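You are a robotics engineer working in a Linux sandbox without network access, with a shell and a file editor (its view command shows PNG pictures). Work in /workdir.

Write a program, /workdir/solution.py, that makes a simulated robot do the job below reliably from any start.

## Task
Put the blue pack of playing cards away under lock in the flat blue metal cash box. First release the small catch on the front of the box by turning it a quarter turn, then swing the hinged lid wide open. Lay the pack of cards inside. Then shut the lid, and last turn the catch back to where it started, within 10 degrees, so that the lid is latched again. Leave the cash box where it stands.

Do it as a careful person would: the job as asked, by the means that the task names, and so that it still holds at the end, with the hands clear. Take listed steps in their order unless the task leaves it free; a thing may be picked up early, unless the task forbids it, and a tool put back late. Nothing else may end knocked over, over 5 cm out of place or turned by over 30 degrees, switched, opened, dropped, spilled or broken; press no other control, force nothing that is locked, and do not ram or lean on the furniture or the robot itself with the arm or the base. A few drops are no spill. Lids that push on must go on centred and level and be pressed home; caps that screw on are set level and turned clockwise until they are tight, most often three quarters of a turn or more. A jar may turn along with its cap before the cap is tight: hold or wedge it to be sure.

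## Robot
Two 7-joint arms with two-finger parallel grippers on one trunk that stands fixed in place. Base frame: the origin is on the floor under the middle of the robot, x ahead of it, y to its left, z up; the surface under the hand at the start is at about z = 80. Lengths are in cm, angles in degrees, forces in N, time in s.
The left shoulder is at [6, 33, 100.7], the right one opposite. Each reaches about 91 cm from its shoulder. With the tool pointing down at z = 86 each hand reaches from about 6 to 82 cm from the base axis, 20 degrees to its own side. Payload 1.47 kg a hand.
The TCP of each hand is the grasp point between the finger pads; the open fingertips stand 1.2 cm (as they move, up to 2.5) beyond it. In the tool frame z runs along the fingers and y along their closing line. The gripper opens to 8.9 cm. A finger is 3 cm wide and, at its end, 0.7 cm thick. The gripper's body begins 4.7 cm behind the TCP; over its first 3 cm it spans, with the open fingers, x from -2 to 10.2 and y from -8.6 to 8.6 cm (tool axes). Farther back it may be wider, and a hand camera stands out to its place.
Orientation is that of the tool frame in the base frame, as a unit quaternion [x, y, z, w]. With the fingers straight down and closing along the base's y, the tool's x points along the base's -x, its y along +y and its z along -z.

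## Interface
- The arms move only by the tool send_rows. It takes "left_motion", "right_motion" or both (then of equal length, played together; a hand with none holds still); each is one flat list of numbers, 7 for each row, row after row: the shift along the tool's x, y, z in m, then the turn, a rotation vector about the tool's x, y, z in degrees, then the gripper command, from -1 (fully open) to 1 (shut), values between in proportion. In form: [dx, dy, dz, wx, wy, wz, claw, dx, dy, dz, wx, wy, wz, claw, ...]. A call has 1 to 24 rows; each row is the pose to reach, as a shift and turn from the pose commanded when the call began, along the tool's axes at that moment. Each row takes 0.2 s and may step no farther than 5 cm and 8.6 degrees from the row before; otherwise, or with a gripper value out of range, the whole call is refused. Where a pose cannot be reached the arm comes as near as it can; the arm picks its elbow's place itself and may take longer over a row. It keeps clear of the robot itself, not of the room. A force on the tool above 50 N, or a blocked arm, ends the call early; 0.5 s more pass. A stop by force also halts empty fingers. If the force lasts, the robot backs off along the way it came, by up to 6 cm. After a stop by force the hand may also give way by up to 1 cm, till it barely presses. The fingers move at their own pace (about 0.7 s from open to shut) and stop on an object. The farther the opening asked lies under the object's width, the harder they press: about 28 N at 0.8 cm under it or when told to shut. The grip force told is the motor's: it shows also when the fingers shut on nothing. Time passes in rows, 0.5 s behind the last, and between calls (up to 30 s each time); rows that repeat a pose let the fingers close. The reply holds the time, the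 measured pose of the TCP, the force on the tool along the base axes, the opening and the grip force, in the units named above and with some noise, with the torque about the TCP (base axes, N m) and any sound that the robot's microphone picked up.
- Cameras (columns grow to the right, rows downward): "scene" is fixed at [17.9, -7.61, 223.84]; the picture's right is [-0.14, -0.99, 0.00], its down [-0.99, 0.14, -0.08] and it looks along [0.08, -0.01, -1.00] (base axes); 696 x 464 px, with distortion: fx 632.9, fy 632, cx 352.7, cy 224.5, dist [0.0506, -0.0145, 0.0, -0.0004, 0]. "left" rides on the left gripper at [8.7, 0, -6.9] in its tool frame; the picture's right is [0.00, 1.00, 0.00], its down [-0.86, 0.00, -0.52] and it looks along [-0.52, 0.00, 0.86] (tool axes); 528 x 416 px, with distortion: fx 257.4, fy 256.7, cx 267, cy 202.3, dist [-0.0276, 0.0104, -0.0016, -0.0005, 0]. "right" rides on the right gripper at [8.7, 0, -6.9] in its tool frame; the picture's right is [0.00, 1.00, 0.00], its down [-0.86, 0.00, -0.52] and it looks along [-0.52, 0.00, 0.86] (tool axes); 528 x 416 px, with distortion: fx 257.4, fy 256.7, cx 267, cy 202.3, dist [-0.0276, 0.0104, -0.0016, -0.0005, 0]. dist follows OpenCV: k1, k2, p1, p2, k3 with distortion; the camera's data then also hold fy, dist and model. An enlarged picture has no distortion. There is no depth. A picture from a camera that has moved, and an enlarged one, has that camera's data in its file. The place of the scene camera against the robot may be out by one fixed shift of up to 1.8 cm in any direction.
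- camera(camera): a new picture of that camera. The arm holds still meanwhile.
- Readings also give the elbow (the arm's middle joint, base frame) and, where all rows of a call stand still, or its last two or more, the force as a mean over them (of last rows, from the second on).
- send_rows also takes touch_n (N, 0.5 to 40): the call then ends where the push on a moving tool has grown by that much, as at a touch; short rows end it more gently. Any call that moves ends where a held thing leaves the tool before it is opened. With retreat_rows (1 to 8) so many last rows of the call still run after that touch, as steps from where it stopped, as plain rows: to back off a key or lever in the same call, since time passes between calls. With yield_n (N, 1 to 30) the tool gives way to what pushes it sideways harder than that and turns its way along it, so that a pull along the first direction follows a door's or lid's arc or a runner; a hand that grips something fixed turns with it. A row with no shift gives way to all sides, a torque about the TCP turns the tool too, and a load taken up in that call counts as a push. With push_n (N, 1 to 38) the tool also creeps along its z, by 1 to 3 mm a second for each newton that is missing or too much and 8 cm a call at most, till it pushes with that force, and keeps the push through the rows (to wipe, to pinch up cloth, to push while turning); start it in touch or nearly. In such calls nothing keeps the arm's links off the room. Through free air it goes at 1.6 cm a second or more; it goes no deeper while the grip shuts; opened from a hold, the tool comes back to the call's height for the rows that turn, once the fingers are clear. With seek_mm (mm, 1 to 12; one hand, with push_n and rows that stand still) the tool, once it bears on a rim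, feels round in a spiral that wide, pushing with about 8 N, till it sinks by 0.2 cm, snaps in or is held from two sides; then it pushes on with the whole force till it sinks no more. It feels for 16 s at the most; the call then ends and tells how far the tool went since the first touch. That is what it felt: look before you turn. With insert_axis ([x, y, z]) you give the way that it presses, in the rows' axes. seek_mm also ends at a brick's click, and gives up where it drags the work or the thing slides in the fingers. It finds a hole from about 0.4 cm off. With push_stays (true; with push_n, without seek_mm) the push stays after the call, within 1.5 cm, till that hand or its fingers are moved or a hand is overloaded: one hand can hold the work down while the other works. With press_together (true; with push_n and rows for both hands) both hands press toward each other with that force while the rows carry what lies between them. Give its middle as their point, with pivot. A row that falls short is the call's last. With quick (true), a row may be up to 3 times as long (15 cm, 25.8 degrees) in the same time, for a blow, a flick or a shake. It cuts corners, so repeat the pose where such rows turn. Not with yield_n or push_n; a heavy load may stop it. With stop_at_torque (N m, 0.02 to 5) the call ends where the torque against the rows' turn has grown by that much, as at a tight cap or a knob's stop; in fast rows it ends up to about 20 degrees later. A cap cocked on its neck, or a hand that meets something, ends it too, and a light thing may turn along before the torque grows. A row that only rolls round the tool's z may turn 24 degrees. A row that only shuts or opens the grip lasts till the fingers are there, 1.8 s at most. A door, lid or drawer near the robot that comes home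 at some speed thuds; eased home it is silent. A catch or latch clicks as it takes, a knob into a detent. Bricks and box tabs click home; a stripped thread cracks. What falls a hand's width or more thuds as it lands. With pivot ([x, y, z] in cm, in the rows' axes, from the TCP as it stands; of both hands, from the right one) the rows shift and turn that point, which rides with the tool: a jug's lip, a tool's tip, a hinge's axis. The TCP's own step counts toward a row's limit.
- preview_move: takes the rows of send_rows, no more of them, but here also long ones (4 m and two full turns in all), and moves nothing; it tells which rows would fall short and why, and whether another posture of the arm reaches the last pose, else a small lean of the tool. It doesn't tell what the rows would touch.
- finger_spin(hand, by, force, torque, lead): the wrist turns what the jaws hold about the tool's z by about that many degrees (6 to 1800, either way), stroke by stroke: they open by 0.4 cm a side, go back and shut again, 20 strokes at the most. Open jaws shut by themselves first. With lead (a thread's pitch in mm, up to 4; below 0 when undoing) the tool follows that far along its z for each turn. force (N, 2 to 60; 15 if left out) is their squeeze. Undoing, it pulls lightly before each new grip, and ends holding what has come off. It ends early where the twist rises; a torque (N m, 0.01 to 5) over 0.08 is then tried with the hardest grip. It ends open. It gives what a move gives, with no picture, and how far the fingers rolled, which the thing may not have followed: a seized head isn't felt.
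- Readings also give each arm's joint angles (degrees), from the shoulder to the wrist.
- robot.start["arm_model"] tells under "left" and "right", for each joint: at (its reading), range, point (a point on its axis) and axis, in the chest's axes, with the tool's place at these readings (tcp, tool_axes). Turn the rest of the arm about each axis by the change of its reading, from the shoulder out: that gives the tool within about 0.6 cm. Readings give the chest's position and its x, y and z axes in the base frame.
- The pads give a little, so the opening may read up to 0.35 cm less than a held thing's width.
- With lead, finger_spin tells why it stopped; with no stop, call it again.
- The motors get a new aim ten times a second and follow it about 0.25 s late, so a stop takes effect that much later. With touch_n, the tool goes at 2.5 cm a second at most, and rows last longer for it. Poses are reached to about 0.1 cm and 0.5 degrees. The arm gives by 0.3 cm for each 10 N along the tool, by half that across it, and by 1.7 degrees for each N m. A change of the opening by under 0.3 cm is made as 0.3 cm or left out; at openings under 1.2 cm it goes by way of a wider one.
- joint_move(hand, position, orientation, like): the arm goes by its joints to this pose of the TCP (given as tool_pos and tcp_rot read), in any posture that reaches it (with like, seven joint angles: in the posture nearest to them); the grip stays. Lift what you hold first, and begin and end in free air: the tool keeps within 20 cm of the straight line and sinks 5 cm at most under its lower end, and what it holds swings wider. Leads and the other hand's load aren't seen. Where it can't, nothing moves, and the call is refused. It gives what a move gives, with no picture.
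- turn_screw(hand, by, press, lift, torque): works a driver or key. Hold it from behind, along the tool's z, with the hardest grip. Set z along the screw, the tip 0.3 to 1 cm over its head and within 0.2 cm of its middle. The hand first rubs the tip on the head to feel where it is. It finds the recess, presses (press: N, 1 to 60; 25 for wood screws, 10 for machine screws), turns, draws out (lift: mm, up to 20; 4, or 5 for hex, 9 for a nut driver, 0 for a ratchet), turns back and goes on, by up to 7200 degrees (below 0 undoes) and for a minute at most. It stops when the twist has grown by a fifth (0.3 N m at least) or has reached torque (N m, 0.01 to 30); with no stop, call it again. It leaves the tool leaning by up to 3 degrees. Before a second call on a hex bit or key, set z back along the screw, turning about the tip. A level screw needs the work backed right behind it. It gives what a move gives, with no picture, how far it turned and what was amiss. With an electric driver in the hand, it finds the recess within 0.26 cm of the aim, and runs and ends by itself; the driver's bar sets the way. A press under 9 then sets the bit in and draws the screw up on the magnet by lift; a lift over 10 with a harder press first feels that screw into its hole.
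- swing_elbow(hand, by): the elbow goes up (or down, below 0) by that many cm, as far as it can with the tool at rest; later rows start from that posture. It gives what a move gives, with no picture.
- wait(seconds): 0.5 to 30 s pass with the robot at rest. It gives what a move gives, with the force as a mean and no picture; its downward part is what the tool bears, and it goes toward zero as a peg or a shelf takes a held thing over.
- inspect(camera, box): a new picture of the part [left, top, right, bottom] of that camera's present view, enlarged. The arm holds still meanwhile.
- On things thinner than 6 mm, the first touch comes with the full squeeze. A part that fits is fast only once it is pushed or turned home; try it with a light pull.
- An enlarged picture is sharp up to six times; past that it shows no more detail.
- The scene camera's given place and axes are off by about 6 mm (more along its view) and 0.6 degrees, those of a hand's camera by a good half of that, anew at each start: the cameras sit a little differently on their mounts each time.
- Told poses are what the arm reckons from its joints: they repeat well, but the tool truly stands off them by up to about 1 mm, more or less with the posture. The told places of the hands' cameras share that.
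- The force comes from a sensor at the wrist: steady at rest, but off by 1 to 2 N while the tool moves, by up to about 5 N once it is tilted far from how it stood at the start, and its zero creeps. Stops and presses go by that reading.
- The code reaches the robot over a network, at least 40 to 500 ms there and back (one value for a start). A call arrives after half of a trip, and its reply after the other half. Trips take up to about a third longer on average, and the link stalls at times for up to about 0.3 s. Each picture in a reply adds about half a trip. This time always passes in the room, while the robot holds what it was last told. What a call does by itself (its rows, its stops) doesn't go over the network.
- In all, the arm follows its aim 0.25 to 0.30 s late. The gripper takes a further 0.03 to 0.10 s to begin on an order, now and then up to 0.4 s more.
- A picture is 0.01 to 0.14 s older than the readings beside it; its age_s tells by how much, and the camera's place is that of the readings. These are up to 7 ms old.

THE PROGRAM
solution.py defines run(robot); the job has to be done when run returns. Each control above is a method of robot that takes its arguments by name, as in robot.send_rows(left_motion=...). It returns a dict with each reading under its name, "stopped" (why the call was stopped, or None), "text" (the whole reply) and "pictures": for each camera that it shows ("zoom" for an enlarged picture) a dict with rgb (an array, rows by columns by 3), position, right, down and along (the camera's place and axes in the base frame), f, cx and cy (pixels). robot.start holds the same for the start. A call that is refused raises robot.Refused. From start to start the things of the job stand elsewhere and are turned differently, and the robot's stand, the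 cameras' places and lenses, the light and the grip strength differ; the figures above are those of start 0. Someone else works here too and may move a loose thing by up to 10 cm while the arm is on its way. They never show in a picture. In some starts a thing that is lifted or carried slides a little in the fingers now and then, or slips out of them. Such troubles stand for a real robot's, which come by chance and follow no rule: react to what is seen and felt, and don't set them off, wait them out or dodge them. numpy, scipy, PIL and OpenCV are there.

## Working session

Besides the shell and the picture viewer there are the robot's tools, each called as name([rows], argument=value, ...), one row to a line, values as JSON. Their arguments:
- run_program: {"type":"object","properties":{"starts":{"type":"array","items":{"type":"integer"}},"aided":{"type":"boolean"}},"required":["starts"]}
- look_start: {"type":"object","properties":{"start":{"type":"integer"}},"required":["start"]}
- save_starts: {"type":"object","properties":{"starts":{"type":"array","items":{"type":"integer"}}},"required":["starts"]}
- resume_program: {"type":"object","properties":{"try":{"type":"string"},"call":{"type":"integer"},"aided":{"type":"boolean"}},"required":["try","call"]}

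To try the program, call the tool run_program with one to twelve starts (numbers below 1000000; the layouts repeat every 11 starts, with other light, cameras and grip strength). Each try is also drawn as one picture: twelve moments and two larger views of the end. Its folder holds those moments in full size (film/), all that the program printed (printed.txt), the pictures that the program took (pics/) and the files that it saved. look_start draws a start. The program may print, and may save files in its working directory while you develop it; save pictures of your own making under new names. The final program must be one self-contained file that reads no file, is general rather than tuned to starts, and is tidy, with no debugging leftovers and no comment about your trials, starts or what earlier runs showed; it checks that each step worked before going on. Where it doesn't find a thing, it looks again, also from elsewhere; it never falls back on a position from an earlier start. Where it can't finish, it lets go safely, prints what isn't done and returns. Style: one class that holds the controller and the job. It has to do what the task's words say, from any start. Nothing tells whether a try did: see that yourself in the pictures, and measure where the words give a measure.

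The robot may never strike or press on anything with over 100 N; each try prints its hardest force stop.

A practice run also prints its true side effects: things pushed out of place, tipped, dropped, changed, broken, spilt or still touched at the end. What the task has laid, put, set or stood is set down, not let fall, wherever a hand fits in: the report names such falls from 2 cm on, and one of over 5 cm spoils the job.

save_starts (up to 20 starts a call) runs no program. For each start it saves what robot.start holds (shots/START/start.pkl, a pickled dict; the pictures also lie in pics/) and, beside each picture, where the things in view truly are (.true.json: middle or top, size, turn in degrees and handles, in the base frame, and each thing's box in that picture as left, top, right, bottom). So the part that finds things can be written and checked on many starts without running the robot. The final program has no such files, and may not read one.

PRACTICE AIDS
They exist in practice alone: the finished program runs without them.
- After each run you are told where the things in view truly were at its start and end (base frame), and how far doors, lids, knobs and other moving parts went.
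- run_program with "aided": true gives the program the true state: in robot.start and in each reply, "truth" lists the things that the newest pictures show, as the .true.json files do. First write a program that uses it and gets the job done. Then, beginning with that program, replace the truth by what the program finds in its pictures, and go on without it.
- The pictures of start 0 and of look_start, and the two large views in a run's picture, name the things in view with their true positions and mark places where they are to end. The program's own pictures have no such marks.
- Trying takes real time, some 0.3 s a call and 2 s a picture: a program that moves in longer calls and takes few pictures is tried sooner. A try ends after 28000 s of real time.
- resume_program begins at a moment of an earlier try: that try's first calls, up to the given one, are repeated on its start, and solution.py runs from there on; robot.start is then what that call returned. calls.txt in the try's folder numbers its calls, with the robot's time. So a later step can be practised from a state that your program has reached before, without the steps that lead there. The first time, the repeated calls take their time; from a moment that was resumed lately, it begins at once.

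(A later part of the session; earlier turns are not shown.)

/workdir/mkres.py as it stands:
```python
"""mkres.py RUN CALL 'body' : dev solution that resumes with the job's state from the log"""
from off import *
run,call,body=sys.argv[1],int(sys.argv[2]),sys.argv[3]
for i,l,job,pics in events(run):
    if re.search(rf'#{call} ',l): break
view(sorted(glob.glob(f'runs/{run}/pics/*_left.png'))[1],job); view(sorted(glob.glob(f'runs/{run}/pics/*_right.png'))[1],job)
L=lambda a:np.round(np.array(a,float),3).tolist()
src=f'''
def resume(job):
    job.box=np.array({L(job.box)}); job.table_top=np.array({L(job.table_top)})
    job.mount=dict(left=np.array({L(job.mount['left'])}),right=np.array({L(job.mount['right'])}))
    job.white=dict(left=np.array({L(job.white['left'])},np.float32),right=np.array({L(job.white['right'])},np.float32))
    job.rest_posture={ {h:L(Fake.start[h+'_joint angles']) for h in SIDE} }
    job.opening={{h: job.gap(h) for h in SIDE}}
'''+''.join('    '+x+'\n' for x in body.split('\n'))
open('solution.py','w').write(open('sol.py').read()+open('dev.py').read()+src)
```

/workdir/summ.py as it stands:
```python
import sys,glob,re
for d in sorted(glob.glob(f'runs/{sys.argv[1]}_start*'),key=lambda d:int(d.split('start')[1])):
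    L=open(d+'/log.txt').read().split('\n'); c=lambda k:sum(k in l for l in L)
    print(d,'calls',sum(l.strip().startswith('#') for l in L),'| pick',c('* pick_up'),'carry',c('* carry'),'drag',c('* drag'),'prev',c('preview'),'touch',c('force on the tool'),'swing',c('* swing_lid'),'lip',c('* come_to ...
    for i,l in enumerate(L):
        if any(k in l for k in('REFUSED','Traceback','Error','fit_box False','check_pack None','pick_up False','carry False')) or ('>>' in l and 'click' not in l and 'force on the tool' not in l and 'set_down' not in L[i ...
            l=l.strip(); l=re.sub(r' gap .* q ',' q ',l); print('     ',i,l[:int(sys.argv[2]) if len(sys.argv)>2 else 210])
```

```bash
cd /workdir; python summ.py 033 150 | sed 's/runs\///; s/ hold 2 findbox 1//; s/| \[.*//' ; for s in 48 60; do echo == $s; grep -h "= find_pack\|= carry\|= pick_up\|\* drag\|\* swing" runs/033_start$s/log.txt | cut -c1-75; done
```

```text
033_start45 calls 206 | pick 2 carry 2 drag 0 prev 9 touch 2 swing 2 lip 2 fitfail 0 click 1 
033_start46 calls 196 | pick 1 carry 1 drag 1 prev 6 touch 2 swing 2 lip 2 fitfail 0 click 1 
033_start48 calls 268 | pick 4 carry 4 drag 0 prev 11 touch 2 swing 2 lip 2 fitfail 1 click 1 
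      12 = fit_box False [ 0.   0.  82.9  0.   0. ] truth None None None catch None {'left': array([0., 0., 0., 0., 0., 0.]), 'right': array([0., 0., 0., 0., 0
      265 #153 send_ r 5 [46.98, -22.68, 89.05] F [-0.3, 0.1, -0.1] q [47, -3, -33, 134, -2, 49, -136] >>['stopped in row 5 (right hand): the held thing left th
      269 = carry False (0.0s)
      322 #180 send_ r 5 [47.19, -22.63, 89.41] F [0.1, -0.2, -0.1] q [47, -3, -33, 133, -2, 49, -136] >>['stopped in row 5 (right hand): the held thing left th
      326 = carry False (0.0s)
033_start49 calls 176 | pick 1 carry 1 drag 0 prev 8 touch 1 swing 2 lip 2 fitfail 0 click 1 
033_start56 calls 212 | pick 2 carry 2 drag 0 prev 9 touch 2 swing 2 lip 2 fitfail 0 click 1 
033_start57 calls 179 | pick 1 carry 1 drag 0 prev 5 touch 1 swing 2 lip 2 fitfail 1 click 1 
      12 = fit_box False [ 0.   0.  82.9  0.   0. ] truth None None None catch None {'left': array([0., 0., 0., 0., 0., 0.]), 'right': array([0., 0., 0., 0., 0
033_start59 calls 208 | pick 2 carry 2 drag 0 prev 7 touch 2 swing 2 lip 2 fitfail 0 click 1 
033_start60 calls 232 | pick 3 carry 2 drag 0 prev 15 touch 1 swing 2 lip 2 fitfail 0 click 1 
      177 = pick_up False (0.2s)
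      231 #140 send_ r 5 [53.9, -20.77, 88.99] F [0.4, 0.7, 0.5] q [56, 4, -45, 129, 22, 36, -56] >>['stopped in row 5 (right hand): the held thing left the too
      235 = carry False (0.0s)
033_start67 calls 209 | pick 2 carry 2 drag 0 prev 9 touch 2 swing 2 lip 2 fitfail 0 click 1 
033_start70 calls 210 | pick 2 carry 2 drag 0 prev 7 touch 2 swing 2 lip 2 fitfail 0 click 1 
033_start78 calls 211 | pick 2 carry 2 drag 0 prev 9 touch 2 swing 2 lip 2 fitfail 0 click 1 
033_start81 calls 211 | pick 2 carry 2 drag 0 prev 7 touch 4 swing 2 lip 2 fitfail 0 click 1 
== 48
= find_pack [right,<[63.94 -3.28 81.82] yaw 134.0 tilt 0.0>] (7.0s) ('truth
= pick_up True (0.4s) 
= carry True (0.3s) 
= find_pack [right,<[ 47.02 -22.73  81.9 ] yaw -117.4 tilt 0.0>] (4.7s) ('t
* swing_lid 105.00
= find_pack [right,<[ 47.02 -22.71  81.9 ] yaw -117.4 tilt 0.0>] (8.6s) ('t
= pick_up True (0.3s) 
= carry False (0.0s) 
= find_pack [right,<[ 47.16 -22.63  81.92] yaw -117.6 tilt 0.0>] (8.4s) ('t
= pick_up True (0.3s) 
= carry False (0.0s) 
= find_pack [right,<[ 47.37 -22.37  81.93] yaw -115.4 tilt 0.0>] (8.3s) ('t
= pick_up True (0.3s) 
= carry True (0.2s) 
= find_pack [right,<[46.11  0.02 82.4 ] yaw -87.1 tilt 0.0>] (8.4s) ('truth
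* swing_lid 0
== 60
= find_pack [right,<[ 59.99 -21.17  81.88] yaw 141.0 tilt 0.0>] (4.7s) ('tr
* swing_lid 105.00
= find_pack [right,<[ 59.96 -21.17  81.91] yaw 141.1 tilt 0.0>] (8.2s) ('tr
= pick_up False (0.2s) 
= find_pack [right,<[ 54.18 -20.48  81.89] yaw 141.3 tilt 0.0>] (8.4s) ('tr
= pick_up True (0.3s) 
= carry False (0.0s) 
= find_pack [right,<[ 54.27 -20.47  81.87] yaw 141.5 tilt 0.0>] (8.5s) ('tr
= pick_up True (0.4s) 
= carry True (0.3s) 
= find_pack [right,<[50.43 -2.28 82.36] yaw 103.9 tilt 0.0>] (8.4s) ('truth
* swing_lid 0
```

```bash
cd /workdir && grep -n -B2 -A1 "force on the tool" runs/033_start81/log.txt | sed -E 's/ q \[[^]]*\]//; s/ +/ /g' | cut -c1-125; python mkres.py 018_start17 89 "def boom(hand, held): raise RuntimeError('test of the way out')
job.recheck_hold=boom; job.survey=job.unsnap_lid=lambda: None; job.turn_catch=lambda a,b: None
job.run(); print(job.readings['right_tool_pos'], job.gap(RIGHT), job.readings['left_tool_pos'])"
```

```text
150- #90 send_ r 12 [46.77, -22.89, 83.25] F [0.2, -0.2, -1.0] gap 6.6 
151- * set_down right
152: #91 send_ r 9 [46.78, -22.85, 83.07] F [0.3, -0.3, -0.6] gap 6.6 >>["stopped in row 4 (right hand): the force on the too
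153: #92 send_ r 8 [46.78, -22.84, 83.02] F [0.1, -0.2, -0.6] gap 6.6 >>["stopped in row 3 (right hand): the force on the too
154: #93 send_ r 8 [46.83, -22.85, 82.99] F [0.5, 0.1, -0.6] gap 6.6 >>["stopped in row 3 (right hand): the force on the tool
155- #94 send_ r 2 [46.83, -22.85, 82.99] F [0.1, -0.2, -0.3] gap 7.84 
--
272- #154 send_ r 15 [46.03, 0.21, 83.56] F [0.1, -0.2, -1.1] gap 6.6 
273- * set_down right
274: #155 send_ r 10 [46.07, 0.21, 82.81] F [0.1, 0.0, 0.1] gap 6.6 >>["stopped in row 5 (right hand): the force on the tool 
275- #156 send_ r 2 [46.07, 0.2, 82.81] F [0.2, 0.0, 0.0] gap 7.84 
```

resume_program(try="018_start17", call=89, aided=true)

```text
start 17: the program ran to its end; ended at 198 s after 27 calls; force stops 0; side effects: none; picture: runs/034_start17/film.png
truly, at the start (base frame, cm): cash box catch middle [41.5, -6.0, 83.3], turned to 0.0 degrees (shut 0.0, open 90.0); cash box lid middle [49.6, -6.2, 87.5], turned to -0.0 degrees (shut 0.0, open 105.0); pack of cards middle [49.9, -27.5, 80.9], turned -137.0 degrees; cash box middle [50.3, -6.2, 82.6], turned -90.0 degrees
truly, at the end (base frame, cm): cash box catch middle [41.5, -5.9, 82.8], turned to 90.0 degrees (shut 0.0, open 90.0); cash box lid middle [63.1, -6.2, 93.4], turned to 105.0 degrees (shut 0.0, open 105.0); pack of cards middle [49.9, -27.3, 80.9], turned -137.0 degrees; cash box top [50.0, -6.2, 80.4], turned -90.0 degrees; cash box middle [50.3, -6.2, 82.6], turned -90.0 degrees; box lid middle [74.0, -25.0, 89.7], turned 90.0 degrees; gift box middle [74.0, -25.0, 84.8], turned 90.0 degrees; ball of jute twine middle [57.0, 37.0, 83.7], turned 90.0 degrees
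truly, parts that move: cash box catch turns from 0 (shut) to 90 (open) degrees: 0 at the start, 0 to 90 on the way, 90 at the end; cash box lid turns from 0 (shut) to 105 (open) degrees: -0 at the start, -0 to 105 on the way, 105 at the end; right stock cupboard door turns from 0 (shut) to 108 (open) degrees: 0 at the start, 0 to 0 on the way, 0 at the end
Stopped: test of the way out. Not done: open the lid and lay the pack inside; shut the lid; turn the catch back.
[50.0, -27.46, 87.08] 8.88 [36.53, 32.35, 118.35]
```

```bash
cd /workdir && cp sol.py solution.py; cmp solution.py sol_v5.py; grep -n "open(\|imwrite\|truth\|import\|print(" solution.py; grep -n "#" solution.py | grep -v "# ---" | cut -c1-150; sed -n '/def supports/,/def fit_pack/p' solution.py
```

```text
8:import itertools
9:from collections import namedtuple
10:from operator import itemgetter
12:import cv2
13:import numpy as np
14:from scipy import ndimage
15:from scipy.spatial.transform import Rotation
144:def pack_print(x, y):
386:    def is_open(self):
1096:            print("The pack is locked away in the cash box.")
1098:            print(f"Stopped: {trouble}. Not done: {'; '.join(self.todo) or 'nothing'}.")
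21:# The robot.
23:SHUT_TIP = 2.45  # how far the shut fingers stand beyond the TCP
26:GAZE = np.array([-0.375, 0, 0.927])  # a line of sight that passes clear of the fingers
33:# The cash box: blocks as x, y and z ranges in the box frame.
47:# The pack, in its own frame.
51:# How far a fit may shift and turn the pack, along and about its axes.
54:# The map of the table, and the clearances that plans are tested for.
158:# A face of the pack: the pack's pose under it, what to look at in a picture, the pattern and its half
159:# extents; then the matches that are worth a closer look, that prove a find and that do in the hand's shade.
189:        self.box = np.array([0, 0, TABLE_HEIGHT - BODY[2, 0], 0, 0])  # x, y, z, yaw, lid angle
190:        self.table_top = BODY[:2]  # its x and y ranges in the box frame; the wall stands at its back
192:        self.face = FRONT  # the face of the pack that lies uppermost
423:        if camera[2, 3] < self.table + 1.5:  # the table's edge hides the foot of the box
447:        visible = found | (outer[:, 2 * reach].max(axis=1) > 38)  # neither hidden nor against the dark
628:            x, y, _ = transform(pose, [0, 0, 20])  # a leaning pack is looked at from the side that it faces
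783:                askew = abs(np.cross(pack[:3, 2], slide / length)[2])  # from the way that a leaning pack would fall
828:            if self.holds_pack(hand) and (  # the plain back shows too little between the fingers to be checked
1033:                self.grip(LEFT, 1.3)  # the lip is caged, so that it can swivel between the fingers
    def supports(self):
        """What the pack may lie on: the table, and the lid or slopes on the rim; each a frame and x, y ranges."""
        table = (shift(z=BODY[2, 0]), self.table_top)
        if self.face is SPINE:
            return [table]
        if not self.is_open:
            return [table, (shift(z=LID[2, 1]), LID[:2])]
        return [table] + [(shift(0, side, BODY[2, 1]) @ turn("x", slope), [BODY[0], (-4, 4)])
                          for side in BODY[1] for slope in (-62, -38, 38, 62)]

    def spot_pack(self, views):
        """Seeks the pack's face wherever it may lie; gives the best match and the pose."""
        cell, fine, border = 0.25, 4, 6
        height = np.ptp(transform(self.face.pack, corners(PACK))[:, 2])
        layers = []
        for view, (frame, ranges) in itertools.product(views, self.supports()):
            frame = self.box_frame() @ frame @ shift(z=height)
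            grid = np.stack(np.mgrid[[slice(low - border, high + border, cell) for low, high in ranges]], axis=-1)
            rgb = self.colours(view, transform(frame, at_height(grid, 0)))
            blue = ndimage.uniform_filter((blueness(rgb) > 0.05) * 1.0, round(1.6 * self.face.width / cell))
            likely = within(grid, ranges) & (blue > 0.6)
            if likely.any():
                layers.append((frame, grid.reshape(-1, 2), np.nan_to_num(self.face.feature(rgb, cell)), likely))
        patch = at_height(np.stack(np.mgrid[-99.5:100, -99.5:100], axis=-1) * cell / fine, 0)
        best = (0, np.eye(4))
        for yaw in range(0, 360, 8):
            x, y, _ = np.moveaxis(transform(turn("z", -yaw), patch), -1, 0)
            area = ((np.abs(x) < self.face.width) & (np.abs(y) < self.face.length))[fine // 2::fine, fine // 2::fine]
            shape = cv2.GaussianBlur(self.face.pattern(x, y), (0, 0), 2.5)
            shape = cv2.resize(shape, area.shape, interpolation=cv2.INTER_AREA)
            shape = (shape - shape[area].mean()) * area / shape[area].std() / area.sum()
            for frame, spots, image, likely in layers:
                mean, square = (cv2.filter2D(values, -1, area / area.sum()) for values in (image, image * image))
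                match = likely * cv2.filter2D(image, -1, shape) / np.sqrt(np.abs(square - mean * mean) + 0.03 ** 2)
                if match.max() > best[0]:
                    best = (match.max(), frame @ shift(*spots[match.argmax()]) @ turn("z", yaw))
        return best

    def fit_pack(self, pose, views, spread):
```

run_program(starts=[100,101,102,103,104,105,106,107,108,109,110,111], aided=false)

```text
start 100: the program ran to its end; ended at 405 s after 265 calls; force stops 0; side effects: none; picture: runs/035_start100/film.png
truly, at the start (base frame, cm): cash box catch middle [36.5, 8.0, 83.3], turned to 0.0 degrees (shut 0.0, open 90.0); cash box lid middle [44.6, 7.9, 87.5], turned to -0.0 degrees (shut 0.0, open 105.0); pack of cards middle [63.9, -1.9, 80.9], turned -96.0 degrees; cash box middle [45.3, 7.9, 82.6], turned -90.0 degrees; ball of jute twine middle [52.0, 42.0, 83.7], turned 90.0 degrees
truly, at the end (base frame, cm): cash box catch middle [36.5, 8.0, 83.3], turned to 0.1 degrees (shut 0.0, open 90.0); cash box lid middle [44.6, 7.8, 87.5], turned to -0.0 degrees (shut 0.0, open 105.0); ball of jute twine middle [52.0, 42.0, 83.7], turned 90.0 degrees; cash box middle [45.3, 7.8, 82.6], turned -90.0 degrees; box lid middle [69.0, -20.0, 89.7], turned 90.0 degrees
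truly, parts that move: cash box catch turns from 0 (shut) to 90 (open) degrees: 0 at the start, 0 to 90 on the way, 0.1 at the end; cash box lid turns from 0 (shut) to 105 (open) degrees: -0 at the start, -0 to 105 on the way, -0 at the end; right stock cupboard door turns from 0 (shut) to 108 (open) degrees: 0 at the start, 0 to 0 on the way, 0 at the end; left stock cupboard door turns from 0 (shut) to 108 (open) degrees: 0 at the start, 0 to 0 on the way, 0 at the end
The pack is locked away in the cash box.

start 101: the program ran to its end; ended at 302 s after 175 calls; force stops 0; side effects: none; picture: runs/035_start101/film.png
truly, at the start (base frame, cm): cash box catch middle [36.5, -0.8, 83.3], turned to 0.0 degrees (shut 0.0, open 90.0); cash box lid middle [44.6, -1.0, 87.5], turned to -0.0 degrees (shut 0.0, open 105.0); pack of cards middle [55.0, -23.2, 80.9], turned 33.0 degrees; cash box middle [45.3, -1.0, 82.6], turned -90.0 degrees
truly, at the end (base frame, cm): cash box catch middle [36.4, -0.8, 83.3], turned to 0.1 degrees (shut 0.0, open 90.0); cash box lid middle [44.5, -1.0, 87.5], turned to -0.0 degrees (shut 0.0, open 105.0); ball of jute twine middle [52.0, 42.0, 83.7], turned 90.0 degrees; box lid middle [69.0, -20.0, 89.7], turned 90.0 degrees; cash box middle [45.2, -1.0, 82.6], turned -90.0 degrees
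truly, parts that move: cash box catch turns from 0 (shut) to 90 (open) degrees: 0 at the start, 0 to 89.7 on the way, 0.1 at the end; cash box lid turns from 0 (shut) to 105 (open) degrees: -0 at the start, -0 to 105 on the way, -0 at the end; right stock cupboard door turns from 0 (shut) to 108 (open) degrees: 0 at the start, 0 to 0 on the way, 0 at the end
The pack is locked away in the cash box.

start 102: the program ran to its end; ended at 311 s after 175 calls; force stops 0; side effects: none; picture: runs/035_start102/film.png
truly, at the start (base frame, cm): cash box catch middle [36.5, 1.2, 83.3], turned to 0.0 degrees (shut 0.0, open 90.0); cash box lid middle [44.6, 1.0, 87.5], turned to -0.0 degrees (shut 0.0, open 105.0); pack of cards middle [55.6, -29.6, 80.9], turned -7.0 degrees; cash box middle [45.3, 1.0, 82.6], turned -90.0 degrees; ball of jute twine middle [52.0, 37.0, 83.7], turned 90.0 degrees
truly, at the end (base frame, cm): cash box catch middle [36.4, 1.3, 83.3], turned to 0.1 degrees (shut 0.0, open 90.0); cash box lid middle [44.6, 1.2, 87.5], turned to -0.0 degrees (shut 0.0, open 105.0); ball of jute twine middle [52.0, 37.0, 83.7], turned 90.0 degrees; box lid middle [69.0, -25.0, 89.7], turned 90.0 degrees; cash box middle [45.3, 1.2, 82.6], turned -90.0 degrees
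truly, parts that move: cash box catch turns from 0 (shut) to 90 (open) degrees: 0 at the start, 0 to 90 on the way, 0.1 at the end; cash box lid turns from 0 (shut) to 105 (open) degrees: -0 at the start, -0 to 105 on the way, -0 at the end; right stock cupboard door turns from 0 (shut) to 108 (open) degrees: 0 at the start, 0 to 0 on the way, 0 at the end
The pack is locked away in the cash box.

start 103: the program ran to its end; ended at 357 s after 203 calls; force stops 0; side effects: none; picture: runs/035_start103/film.png
truly, at the start (base frame, cm): cash box catch middle [37.2, 0.2, 83.3], turned to 0.0 degrees (shut 0.0, open 90.0); cash box lid middle [45.3, 0.3, 87.5], turned to -0.0 degrees (shut 0.0, open 105.0); pack of cards middle [63.6, -3.2, 80.9], turned 134.0 degrees
truly, at the end (base frame, cm): cash box catch middle [37.4, 0.2, 83.3], turned to 0.4 degrees (shut 0.0, open 90.0); cash box lid middle [45.6, 0.3, 87.5], turned to -0.0 degrees (shut 0.0, open 105.0); ball of jute twine middle [52.0, 42.0, 83.7], turned 90.0 degrees; box lid middle [69.0, -20.0, 89.7], turned 90.0 degrees
truly, parts that move: cash box catch turns from 0 (shut) to 90 (open) degrees: 0 at the start, 0 to 90 on the way, 0.4 at the end; cash box lid turns from 0 (shut) to 105 (open) degrees: -0 at the start, -0 to 105 on the way, -0 at the end; right stock cupboard door turns from 0 (shut) to 108 (open) degrees: 0 at the start, 0 to 0 on the way, 0 at the end
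The pack is locked away in the cash box.

start 104: the program ran to its end; ended at 342 s after 175 calls; force stops 0; side effects: none; picture: runs/035_start104/film.png
truly, at the start (base frame, cm): cash box catch middle [41.5, 0.8, 83.3], turned to 0.0 degrees (shut 0.0, open 90.0); cash box lid middle [49.6, 0.6, 87.5], turned to -0.0 degrees (shut 0.0, open 105.0); pack of cards middle [60.1, -21.2, 80.9], turned 141.0 degrees; cash box middle [50.3, 0.6, 82.6], turned -90.0 degrees
truly, at the end (base frame, cm): cash box catch middle [41.5, 0.7, 83.3], turned to 0.1 degrees (shut 0.0, open 90.0); cash box lid middle [49.7, 0.5, 87.5], turned to -0.0 degrees (shut 0.0, open 105.0)
truly, parts that move: cash box catch turns from 0 (shut) to 90 (open) degrees: 0 at the start, 0 to 90 on the way, 0.1 at the end; cash box lid turns from 0 (shut) to 105 (open) degrees: -0 at the start, -0 to 105 on the way, -0 at the end; right stock cupboard door turns from 0 (shut) to 108 (open) degrees: 0 at the start, 0 to 0 on the way, 0 at the end
The pack is locked away in the cash box.

start 105: the program ran to its end; ended at 322 s after 172 calls; force stops 0; side effects: none; picture: runs/035_start105/film.png
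truly, at the start (base frame, cm): cash box catch middle [41.5, -6.1, 83.3], turned to 0.0 degrees (shut 0.0, open 90.0); cash box lid middle [49.6, -6.2, 87.5], turned to -0.0 degrees (shut 0.0, open 105.0); pack of cards middle [49.9, -27.5, 80.9], turned -137.0 degrees; cash box middle [50.3, -6.2, 82.6], turned -90.0 degrees
truly, at the end (base frame, cm): cash box catch middle [41.4, -5.9, 83.3], turned to 0.0 degrees (shut 0.0, open 90.0); cash box lid middle [49.6, -6.1, 87.5], turned to -0.0 degrees (shut 0.0, open 105.0); ball of jute twine middle [57.0, 37.0, 83.7], turned 90.0 degrees; cash box middle [50.3, -6.1, 82.6], turned -90.0 degrees
truly, parts that move: cash box catch turns from 0 (shut) to 90 (open) degrees: 0 at the start, 0 to 90 on the way, 0 at the end; cash box lid turns from 0 (shut) to 105 (open) degrees: -0 at the start, -0 to 105 on the way, -0 at the end; right stock cupboard door turns from 0 (shut) to 108 (open) degrees: 0 at the start, 0 to 0 on the way, 0 at the end
The pack is locked away in the cash box.

start 106: the program ran to its end; ended at 325 s after 177 calls; force stops 0; side effects: none; picture: runs/035_start106/film.png
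truly, at the start (base frame, cm): cash box catch middle [36.5, 1.7, 83.3], turned to 0.0 degrees (shut 0.0, open 90.0); cash box lid middle [44.6, 1.5, 87.5], turned to -0.0 degrees (shut 0.0, open 105.0); pack of cards middle [52.7, -18.0, 80.9], turned 3.0 degrees; cash box middle [45.3, 1.5, 82.6], turned -90.0 degrees
truly, at the end (base frame, cm): cash box catch middle [36.5, 1.7, 83.3], turned to 0.1 degrees (shut 0.0, open 90.0); cash box lid middle [44.6, 1.5, 87.5], turned to -0.0 degrees (shut 0.0, open 105.0); box lid middle [69.0, -20.0, 89.7], turned 90.0 degrees; cash box middle [45.3, 1.5, 82.6], turned -90.0 degrees
truly, parts that move: cash box catch turns from 0 (shut) to 90 (open) degrees: 0 at the start, 0 to 90 on the way, 0.1 at the end; cash box lid turns from 0 (shut) to 105 (open) degrees: -0 at the start, -0 to 105 on the way, -0 at the end; right stock cupboard door turns from 0 (shut) to 108 (open) degrees: 0 at the start, 0 to 0 on the way, 0 at the end
The pack is locked away in the cash box.

start 107: the program ran to its end; ended at 341 s after 195 calls; force stops 0; side effects: none; picture: runs/035_start107/film.png
truly, at the start (base frame, cm): cash box catch middle [36.5, 5.4, 83.3], turned to 0.0 degrees (shut 0.0, open 90.0); cash box lid middle [44.6, 5.3, 87.5], turned to -0.0 degrees (shut 0.0, open 105.0); pack of cards middle [49.8, -13.8, 80.9], turned 164.0 degrees; cash box middle [45.3, 5.3, 82.6], turned -90.0 degrees
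truly, at the end (base frame, cm): cash box catch middle [36.4, 5.5, 83.3], turned to 0.2 degrees (shut 0.0, open 90.0); cash box lid middle [44.6, 5.4, 87.5], turned to -0.0 degrees (shut 0.0, open 105.0); cash box middle [45.2, 5.4, 82.6], turned -90.0 degrees; box lid middle [69.0, -15.0, 89.7], turned 90.0 degrees
truly, parts that move: cash box catch turns from 0 (shut) to 90 (open) degrees: 0 at the start, 0 to 90 on the way, 0.2 at the end; cash box lid turns from 0 (shut) to 105 (open) degrees: -0 at the start, -0 to 105 on the way, -0 at the end; right stock cupboard door turns from 0 (shut) to 108 (open) degrees: 0 at the start, 0 to 0 on the way, 0 at the end
The pack is locked away in the cash box.

start 108: the program ran to its end; ended at 287 s after 174 calls; force stops 0; side effects: none; picture: runs/035_start108/film.png
truly, at the start (base frame, cm): cash box catch middle [31.5, -2.7, 83.3], turned to 0.0 degrees (shut 0.0, open 90.0); cash box lid middle [39.6, -2.9, 87.5], turned to -0.0 degrees (shut 0.0, open 105.0); pack of cards middle [46.0, -22.1, 80.9], turned -161.0 degrees; cash box middle [40.3, -2.9, 82.6], turned -90.0 degrees
truly, at the end (base frame, cm): cash box catch middle [31.4, -2.7, 83.3], turned to 0.3 degrees (shut 0.0, open 90.0); cash box lid middle [39.6, -2.9, 87.5], turned to -0.0 degrees (shut 0.0, open 105.0); ball of jute twine middle [47.0, 37.0, 83.7], turned 90.0 degrees; box lid middle [64.0, -25.0, 89.7], turned 90.0 degrees; toy car middle [63.0, 25.1, 83.1], turned 90.0 degrees; cash box middle [40.2, -2.9, 82.6], turned -90.0 degrees; gift box middle [64.0, -25.0, 84.8], turned 90.0 degrees
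truly, parts that move: cash box catch turns from 0 (shut) to 90 (open) degrees: 0 at the start, 0 to 90 on the way, 0.3 at the end; cash box lid turns from 0 (shut) to 105 (open) degrees: -0 at the start, -0 to 105 on the way, -0 at the end; right stock cupboard door turns from 0 (shut) to 108 (open) degrees: 0 at the start, 0 to 0 on the way, 0 at the end
The pack is locked away in the cash box.

start 109: the program ran to its end; ended at 289 s after 171 calls; force stops 0; side effects: none; picture: runs/035_start109/film.png
truly, at the start (base frame, cm): cash box catch middle [36.5, 2.9, 83.3], turned to 0.0 degrees (shut 0.0, open 90.0); cash box lid middle [44.6, 2.8, 87.5], turned to -0.0 degrees (shut 0.0, open 105.0); pack of cards middle [45.7, -23.2, 80.9], turned -44.0 degrees; cash box middle [45.3, 2.8, 82.6], turned -90.0 degrees
truly, at the end (base frame, cm): cash box catch middle [36.4, 2.9, 83.3], turned to 0.1 degrees (shut 0.0, open 90.0); cash box lid middle [44.6, 2.8, 87.5], turned to -0.0 degrees (shut 0.0, open 105.0); ball of jute twine middle [52.0, 42.0, 83.7], turned 90.0 degrees; box lid middle [69.0, -20.0, 89.7], turned 90.0 degrees; cash box middle [45.2, 2.8, 82.6], turned -90.0 degrees
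truly, parts that move: cash box catch turns from 0 (shut) to 90 (open) degrees: 0 at the start, 0 to 90 on the way, 0.1 at the end; cash box lid turns from 0 (shut) to 105 (open) degrees: -0 at the start, -0 to 105 on the way, -0 at the end; right stock cupboard door turns from 0 (shut) to 108 (open) degrees: 0 at the start, 0 to 0 on the way, 0 at the end
The pack is locked away in the cash box.

start 110: the program ran to its end; ended at 340 s after 198 calls; force stops 0; side effects: none; picture: runs/035_start110/film.png
truly, at the start (base frame, cm): cash box catch middle [31.5, 7.0, 83.3], turned to 0.0 degrees (shut 0.0, open 90.0); cash box lid middle [39.6, 6.9, 87.5], turned to -0.0 degrees (shut 0.0, open 105.0); pack of cards middle [50.7, -23.7, 80.9], turned -99.0 degrees; box lid middle [64.0, -20.0, 89.7], turned 90.0 degrees; cash box middle [40.3, 6.9, 82.6], turned -90.0 degrees; gift box middle [64.0, -20.0, 84.8], turned 90.0 degrees
truly, at the end (base frame, cm): cash box catch middle [31.4, 7.2, 83.3], turned to 0.1 degrees (shut 0.0, open 90.0); cash box lid middle [39.5, 7.0, 87.5], turned to -0.0 degrees (shut 0.0, open 105.0); ball of jute twine middle [47.0, 42.0, 83.7], turned 90.0 degrees; box lid middle [64.0, -20.0, 89.7], turned 90.0 degrees; cash box middle [40.2, 7.0, 82.6], turned -91.0 degrees; toy car middle [63.0, 34.9, 83.1], turned 90.0 degrees; gift box middle [64.0, -20.0, 84.8], turned 90.0 degrees
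truly, parts that move: cash box catch turns from 0 (shut) to 90 (open) degrees: 0 at the start, 0 to 89.9 on the way, 0.1 at the end; cash box lid turns from 0 (shut) to 105 (open) degrees: -0 at the start, -0 to 105 on the way, -0 at the end; right stock cupboard door turns from 0 (shut) to 108 (open) degrees: 0 at the start, 0 to 0 on the way, 0 at the end; left stock cupboard door turns from 0 (shut) to 108 (open) degrees: 0 at the start, 0 to 0 on the way, 0 at the end
The pack is locked away in the cash box.

start 111: the program ran to its end; ended at 422 s after 235 calls; force stops 0; side effects: none; picture: runs/035_start111/film.png
truly, at the start (base frame, cm): cash box catch middle [36.5, 8.0, 83.3], turned to 0.0 degrees (shut 0.0, open 90.0); cash box lid middle [44.6, 7.9, 87.5], turned to -0.0 degrees (shut 0.0, open 105.0); pack of cards middle [63.9, -1.9, 80.9], turned -96.0 degrees; cash box middle [45.3, 7.9, 82.6], turned -90.0 degrees; box lid middle [69.0, -20.0, 89.7], turned 90.0 degrees
truly, at the end (base frame, cm): cash box catch middle [36.5, 8.1, 83.3], turned to 0.2 degrees (shut 0.0, open 90.0); cash box lid middle [44.6, 7.9, 87.5], turned to -0.0 degrees (shut 0.0, open 105.0); ball of jute twine middle [52.0, 42.0, 83.7], turned 90.0 degrees; cash box middle [45.3, 7.9, 82.6], turned -90.0 degrees; box lid middle [69.0, -20.0, 89.7], turned 90.0 degrees
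truly, parts that move: cash box catch turns from 0 (shut) to 90 (open) degrees: 0 at the start, 0 to 90 on the way, 0.2 at the end; cash box lid turns from 0 (shut) to 105 (open) degrees: -0 at the start, -0 to 105 on the way, -0 at the end; right stock cupboard door turns from 0 (shut) to 108 (open) degrees: 0 at the start, 0 to 0 on the way, 0 at the end; left stock cupboard door turns from 0 (shut) to 108 (open) degrees: 0 at the start, 0 to 0 on the way, 0 at the end
The pack is locked away in the cash box.
```

```bash
cd /workdir && cmp solution.py sol_v5.py && echo same && ls runs | grep 035 && for s in 100 107 110 111; do echo "== $s"; ls runs/035_start$s; cat runs/035_start$s/printed.txt; wc -l runs/035_start$s/calls.txt; done
```

```text
same
035_start100
035_start101
035_start102
035_start103
035_start104
035_start105
035_start106
035_start107
035_start108
035_start109
035_start110
035_start111
== 100
calls.txt
film
film.png
pics
printed.txt
solution.py
The pack is locked away in the cash box.
265 runs/035_start100/calls.txt
== 107
calls.txt
film
film.png
pics
printed.txt
solution.py
The pack is locked away in the cash box.
195 runs/035_start107/calls.txt
== 110
calls.txt
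film
film.png
pics
printed.txt
solution.py
The pack is locked away in the cash box.
198 runs/035_start110/calls.txt
== 111
calls.txt
film
film.png
pics
printed.txt
solution.py
The pack is locked away in the cash box.
235 runs/035_start111/calls.txt
```

```bash
cd /workdir && wc -l solution.py && sed -n 1,140p solution.py
```

```text
1103 solution.py
"""Locks a pack of playing cards away in a cash box.

Lengths are in cm, angles in degrees; poses are 4 x 4 matrices in the base frame.
The box frame lies where the catch's axis meets the lid's front plane, with x into
the box, y to the left and z up.  The pack frame lies in the middle of its upper
face, with y along its length.
"""
import itertools
from collections import namedtuple
from operator import itemgetter

import cv2
import numpy as np
from scipy import ndimage
from scipy.spatial.transform import Rotation

LEFT, RIGHT = "left", "right"
SIDE = {LEFT: 1, RIGHT: -1}
TRIES = 3

# The robot.
FULL_GAP = 8.9
SHUT_TIP = 2.45  # how far the shut fingers stand beyond the TCP
PALM = [(-2.8, 2.8), (-5.4, 5.4), (-6, -4.6)]
CAMERA_PLACE = np.array([8.7, 0, -6.9])
GAZE = np.array([-0.375, 0, 0.927])  # a line of sight that passes clear of the fingers
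MOUNT_LOOSE, MOUNT_FIXED = (0.25, 0.25, 0.7, 0.25, 0.25, 0.25), (1e-4,) * 6
LEFT_SHOULDER = np.array([6, 33, 100.7])
FRONT_POSTURE = [68, -20, 0, 145, -50, 50, -70]
LID_POSTURES = ([42, 25, -30, 75, 40, 90, -75], [20, 25, 0, 70, 30, 85, -70],
                [70, 25, -60, 75, 50, 100, -75])

# The cash box: blocks as x, y and z ranges in the box frame.
TABLE_HEIGHT = 80.0
BODY = np.array([(0.18, 16.68), (-12.2, 12.2), (-2.9, 2.4)])
LID = np.array([(0.0, 16.75), (-12.47, 12.47), (2.5, 5.2)])
LIP = np.array([(-1.0, 0.1), (-3.5, 3.5), (3.5, 4.3)])
LOCK = np.array([(-2.0, 2.0), (-2.0, 2.0), (-2.9, 2.4)])
HOOK = np.array([(0.3, 3.0), (-1.5, 1.5), (0.0, 2.5)])
INSIDE = BODY + [(-0.3, 0.3), (-0.3, 0.3), (-1.0, -0.5)]
HINGE = np.array([17.0, 0, 2.4])
BOX_MIDDLE, BOX_FLOOR = 8.6, 0.3
WING_THICKNESS = 0.6
LID_AJAR, LID_OPEN = 2.4, 105.0
CATCH_SHUT, CATCH_OPEN = 0.0, 90.0

# The pack, in its own frame.
PACK = np.array([(-3.3, 3.3), (-4.6, 4.6), (-1.9, 0.0)])
PACK_WIDTH, PACK_THICKNESS = 6.6, 1.9
HOLD_GAP, LOOSE_GAP = PACK_WIDTH - 0.9, PACK_WIDTH + 1.2
# How far a fit may shift and turn the pack, along and about its axes.
ANYHOW, AT_REST, IN_HAND = (1, 1, 1, 20, 20, 10), (1, 1, 0.05, 0.5, 0.5, 5), (0.2, 2, 1, 15, 2, 2)

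# The map of the table, and the clearances that plans are tested for.
CELL = 0.5
MAP = np.stack(np.mgrid[10:100:CELL, -60:60:CELL], axis=-1)
MARGINS = (0.5, 1.0, 1.5, 2.0, 3.0)

Carry = namedtuple("Carry", "way_in opening held way_out place")


def shift(x=0.0, y=0.0, z=0.0):
    pose = np.eye(4)
    pose[:3, 3] = x, y, z
    return pose


def screw(vector):
    """The pose for a shift (three numbers) and a rotation vector (three more)."""
    pose = shift(*vector[:3])
    pose[:3, :3] = Rotation.from_rotvec(vector[3:6], degrees=True).as_matrix()
    return pose


def turn(axis, degrees):
    return screw(np.eye(6)[3 + "xyz".index(axis)] * degrees)


def rotation_vector(pose):
    return Rotation.from_matrix(pose[:3, :3]).as_rotvec(degrees=True)


def between(start, end):
    """The pose `end` in the frame of `start`."""
    return np.linalg.inv(start) @ end


def levelled(pose):
    return shift(*pose[:3, 3]) @ turn("z", np.degrees(np.arctan2(pose[1, 0] - pose[0, 1], pose[0, 0] + pose[1, 1])))


def transform(pose, points):
    return np.asarray(points) @ pose[:3, :3].T + pose[:3, 3]


def at_height(plane, z):
    return np.concatenate([plane, np.full(plane.shape[:-1] + (1,), z)], axis=-1)


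def within(points, ranges):
    low, high = np.transpose(ranges)
    return np.all((points > low) & (points < high), axis=-1)


def corners(block):
    return np.array(list(itertools.product(*block)))


def surface(block, spacing, bottom=True, top=True):
    """Points that cover the faces of a block, which may be open at its bottom or top."""
    axes = [np.linspace(low, high, int(np.ceil((high - low) / spacing)) + 1) for low, high in block]
    points = np.stack(np.meshgrid(*axes), axis=-1).reshape(-1, 3)
    on_faces = np.isclose(points[:, :, None], block) & [(True, True), (True, True), (bottom, top)]
    return points[on_faces.any(axis=(1, 2))]


def disc(radius):
    return cv2.getStructuringElement(cv2.MORPH_ELLIPSE, (2 * radius + 1, 2 * radius + 1))


def finger_blocks(gap):
    """Blocks round the fingers and their links, in the tool frame."""
    half, tip = gap / 2, np.interp(gap, [3, 5, 6.6, FULL_GAP], [2.5, 2.3, 2.0, 1.3])
    links = ((half + 0.8, (tip - 1, tip)), (half + 1.3, (-2.5, tip - 1)),
             (half + 2.8, (-4.5, -2.5)), (6.5 + half / 2, (-9, -4.5)))
    return [[(-1.5, 1.5), across, behind] for outer, behind in links for across in ((half, outer), (-outer, -half))]


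def blueness(colour):
    return (colour[..., 2] - colour[..., 0]) / (colour[..., 2] + colour[..., 0] + 20)


def whiteness(rgb, _cell):
    return -blueness(rgb)


def edginess(rgb, cell):
    """How sharply the colour changes, from 0 to 1, in an image with so many cm to the pixel."""
    change = np.gradient(np.log(cv2.GaussianBlur(rgb, (0, 0), 0.12 / cell) + 20), cell, axis=(0, 1))
    strength = np.sqrt(np.square(change).sum(axis=(0, 3)))
```

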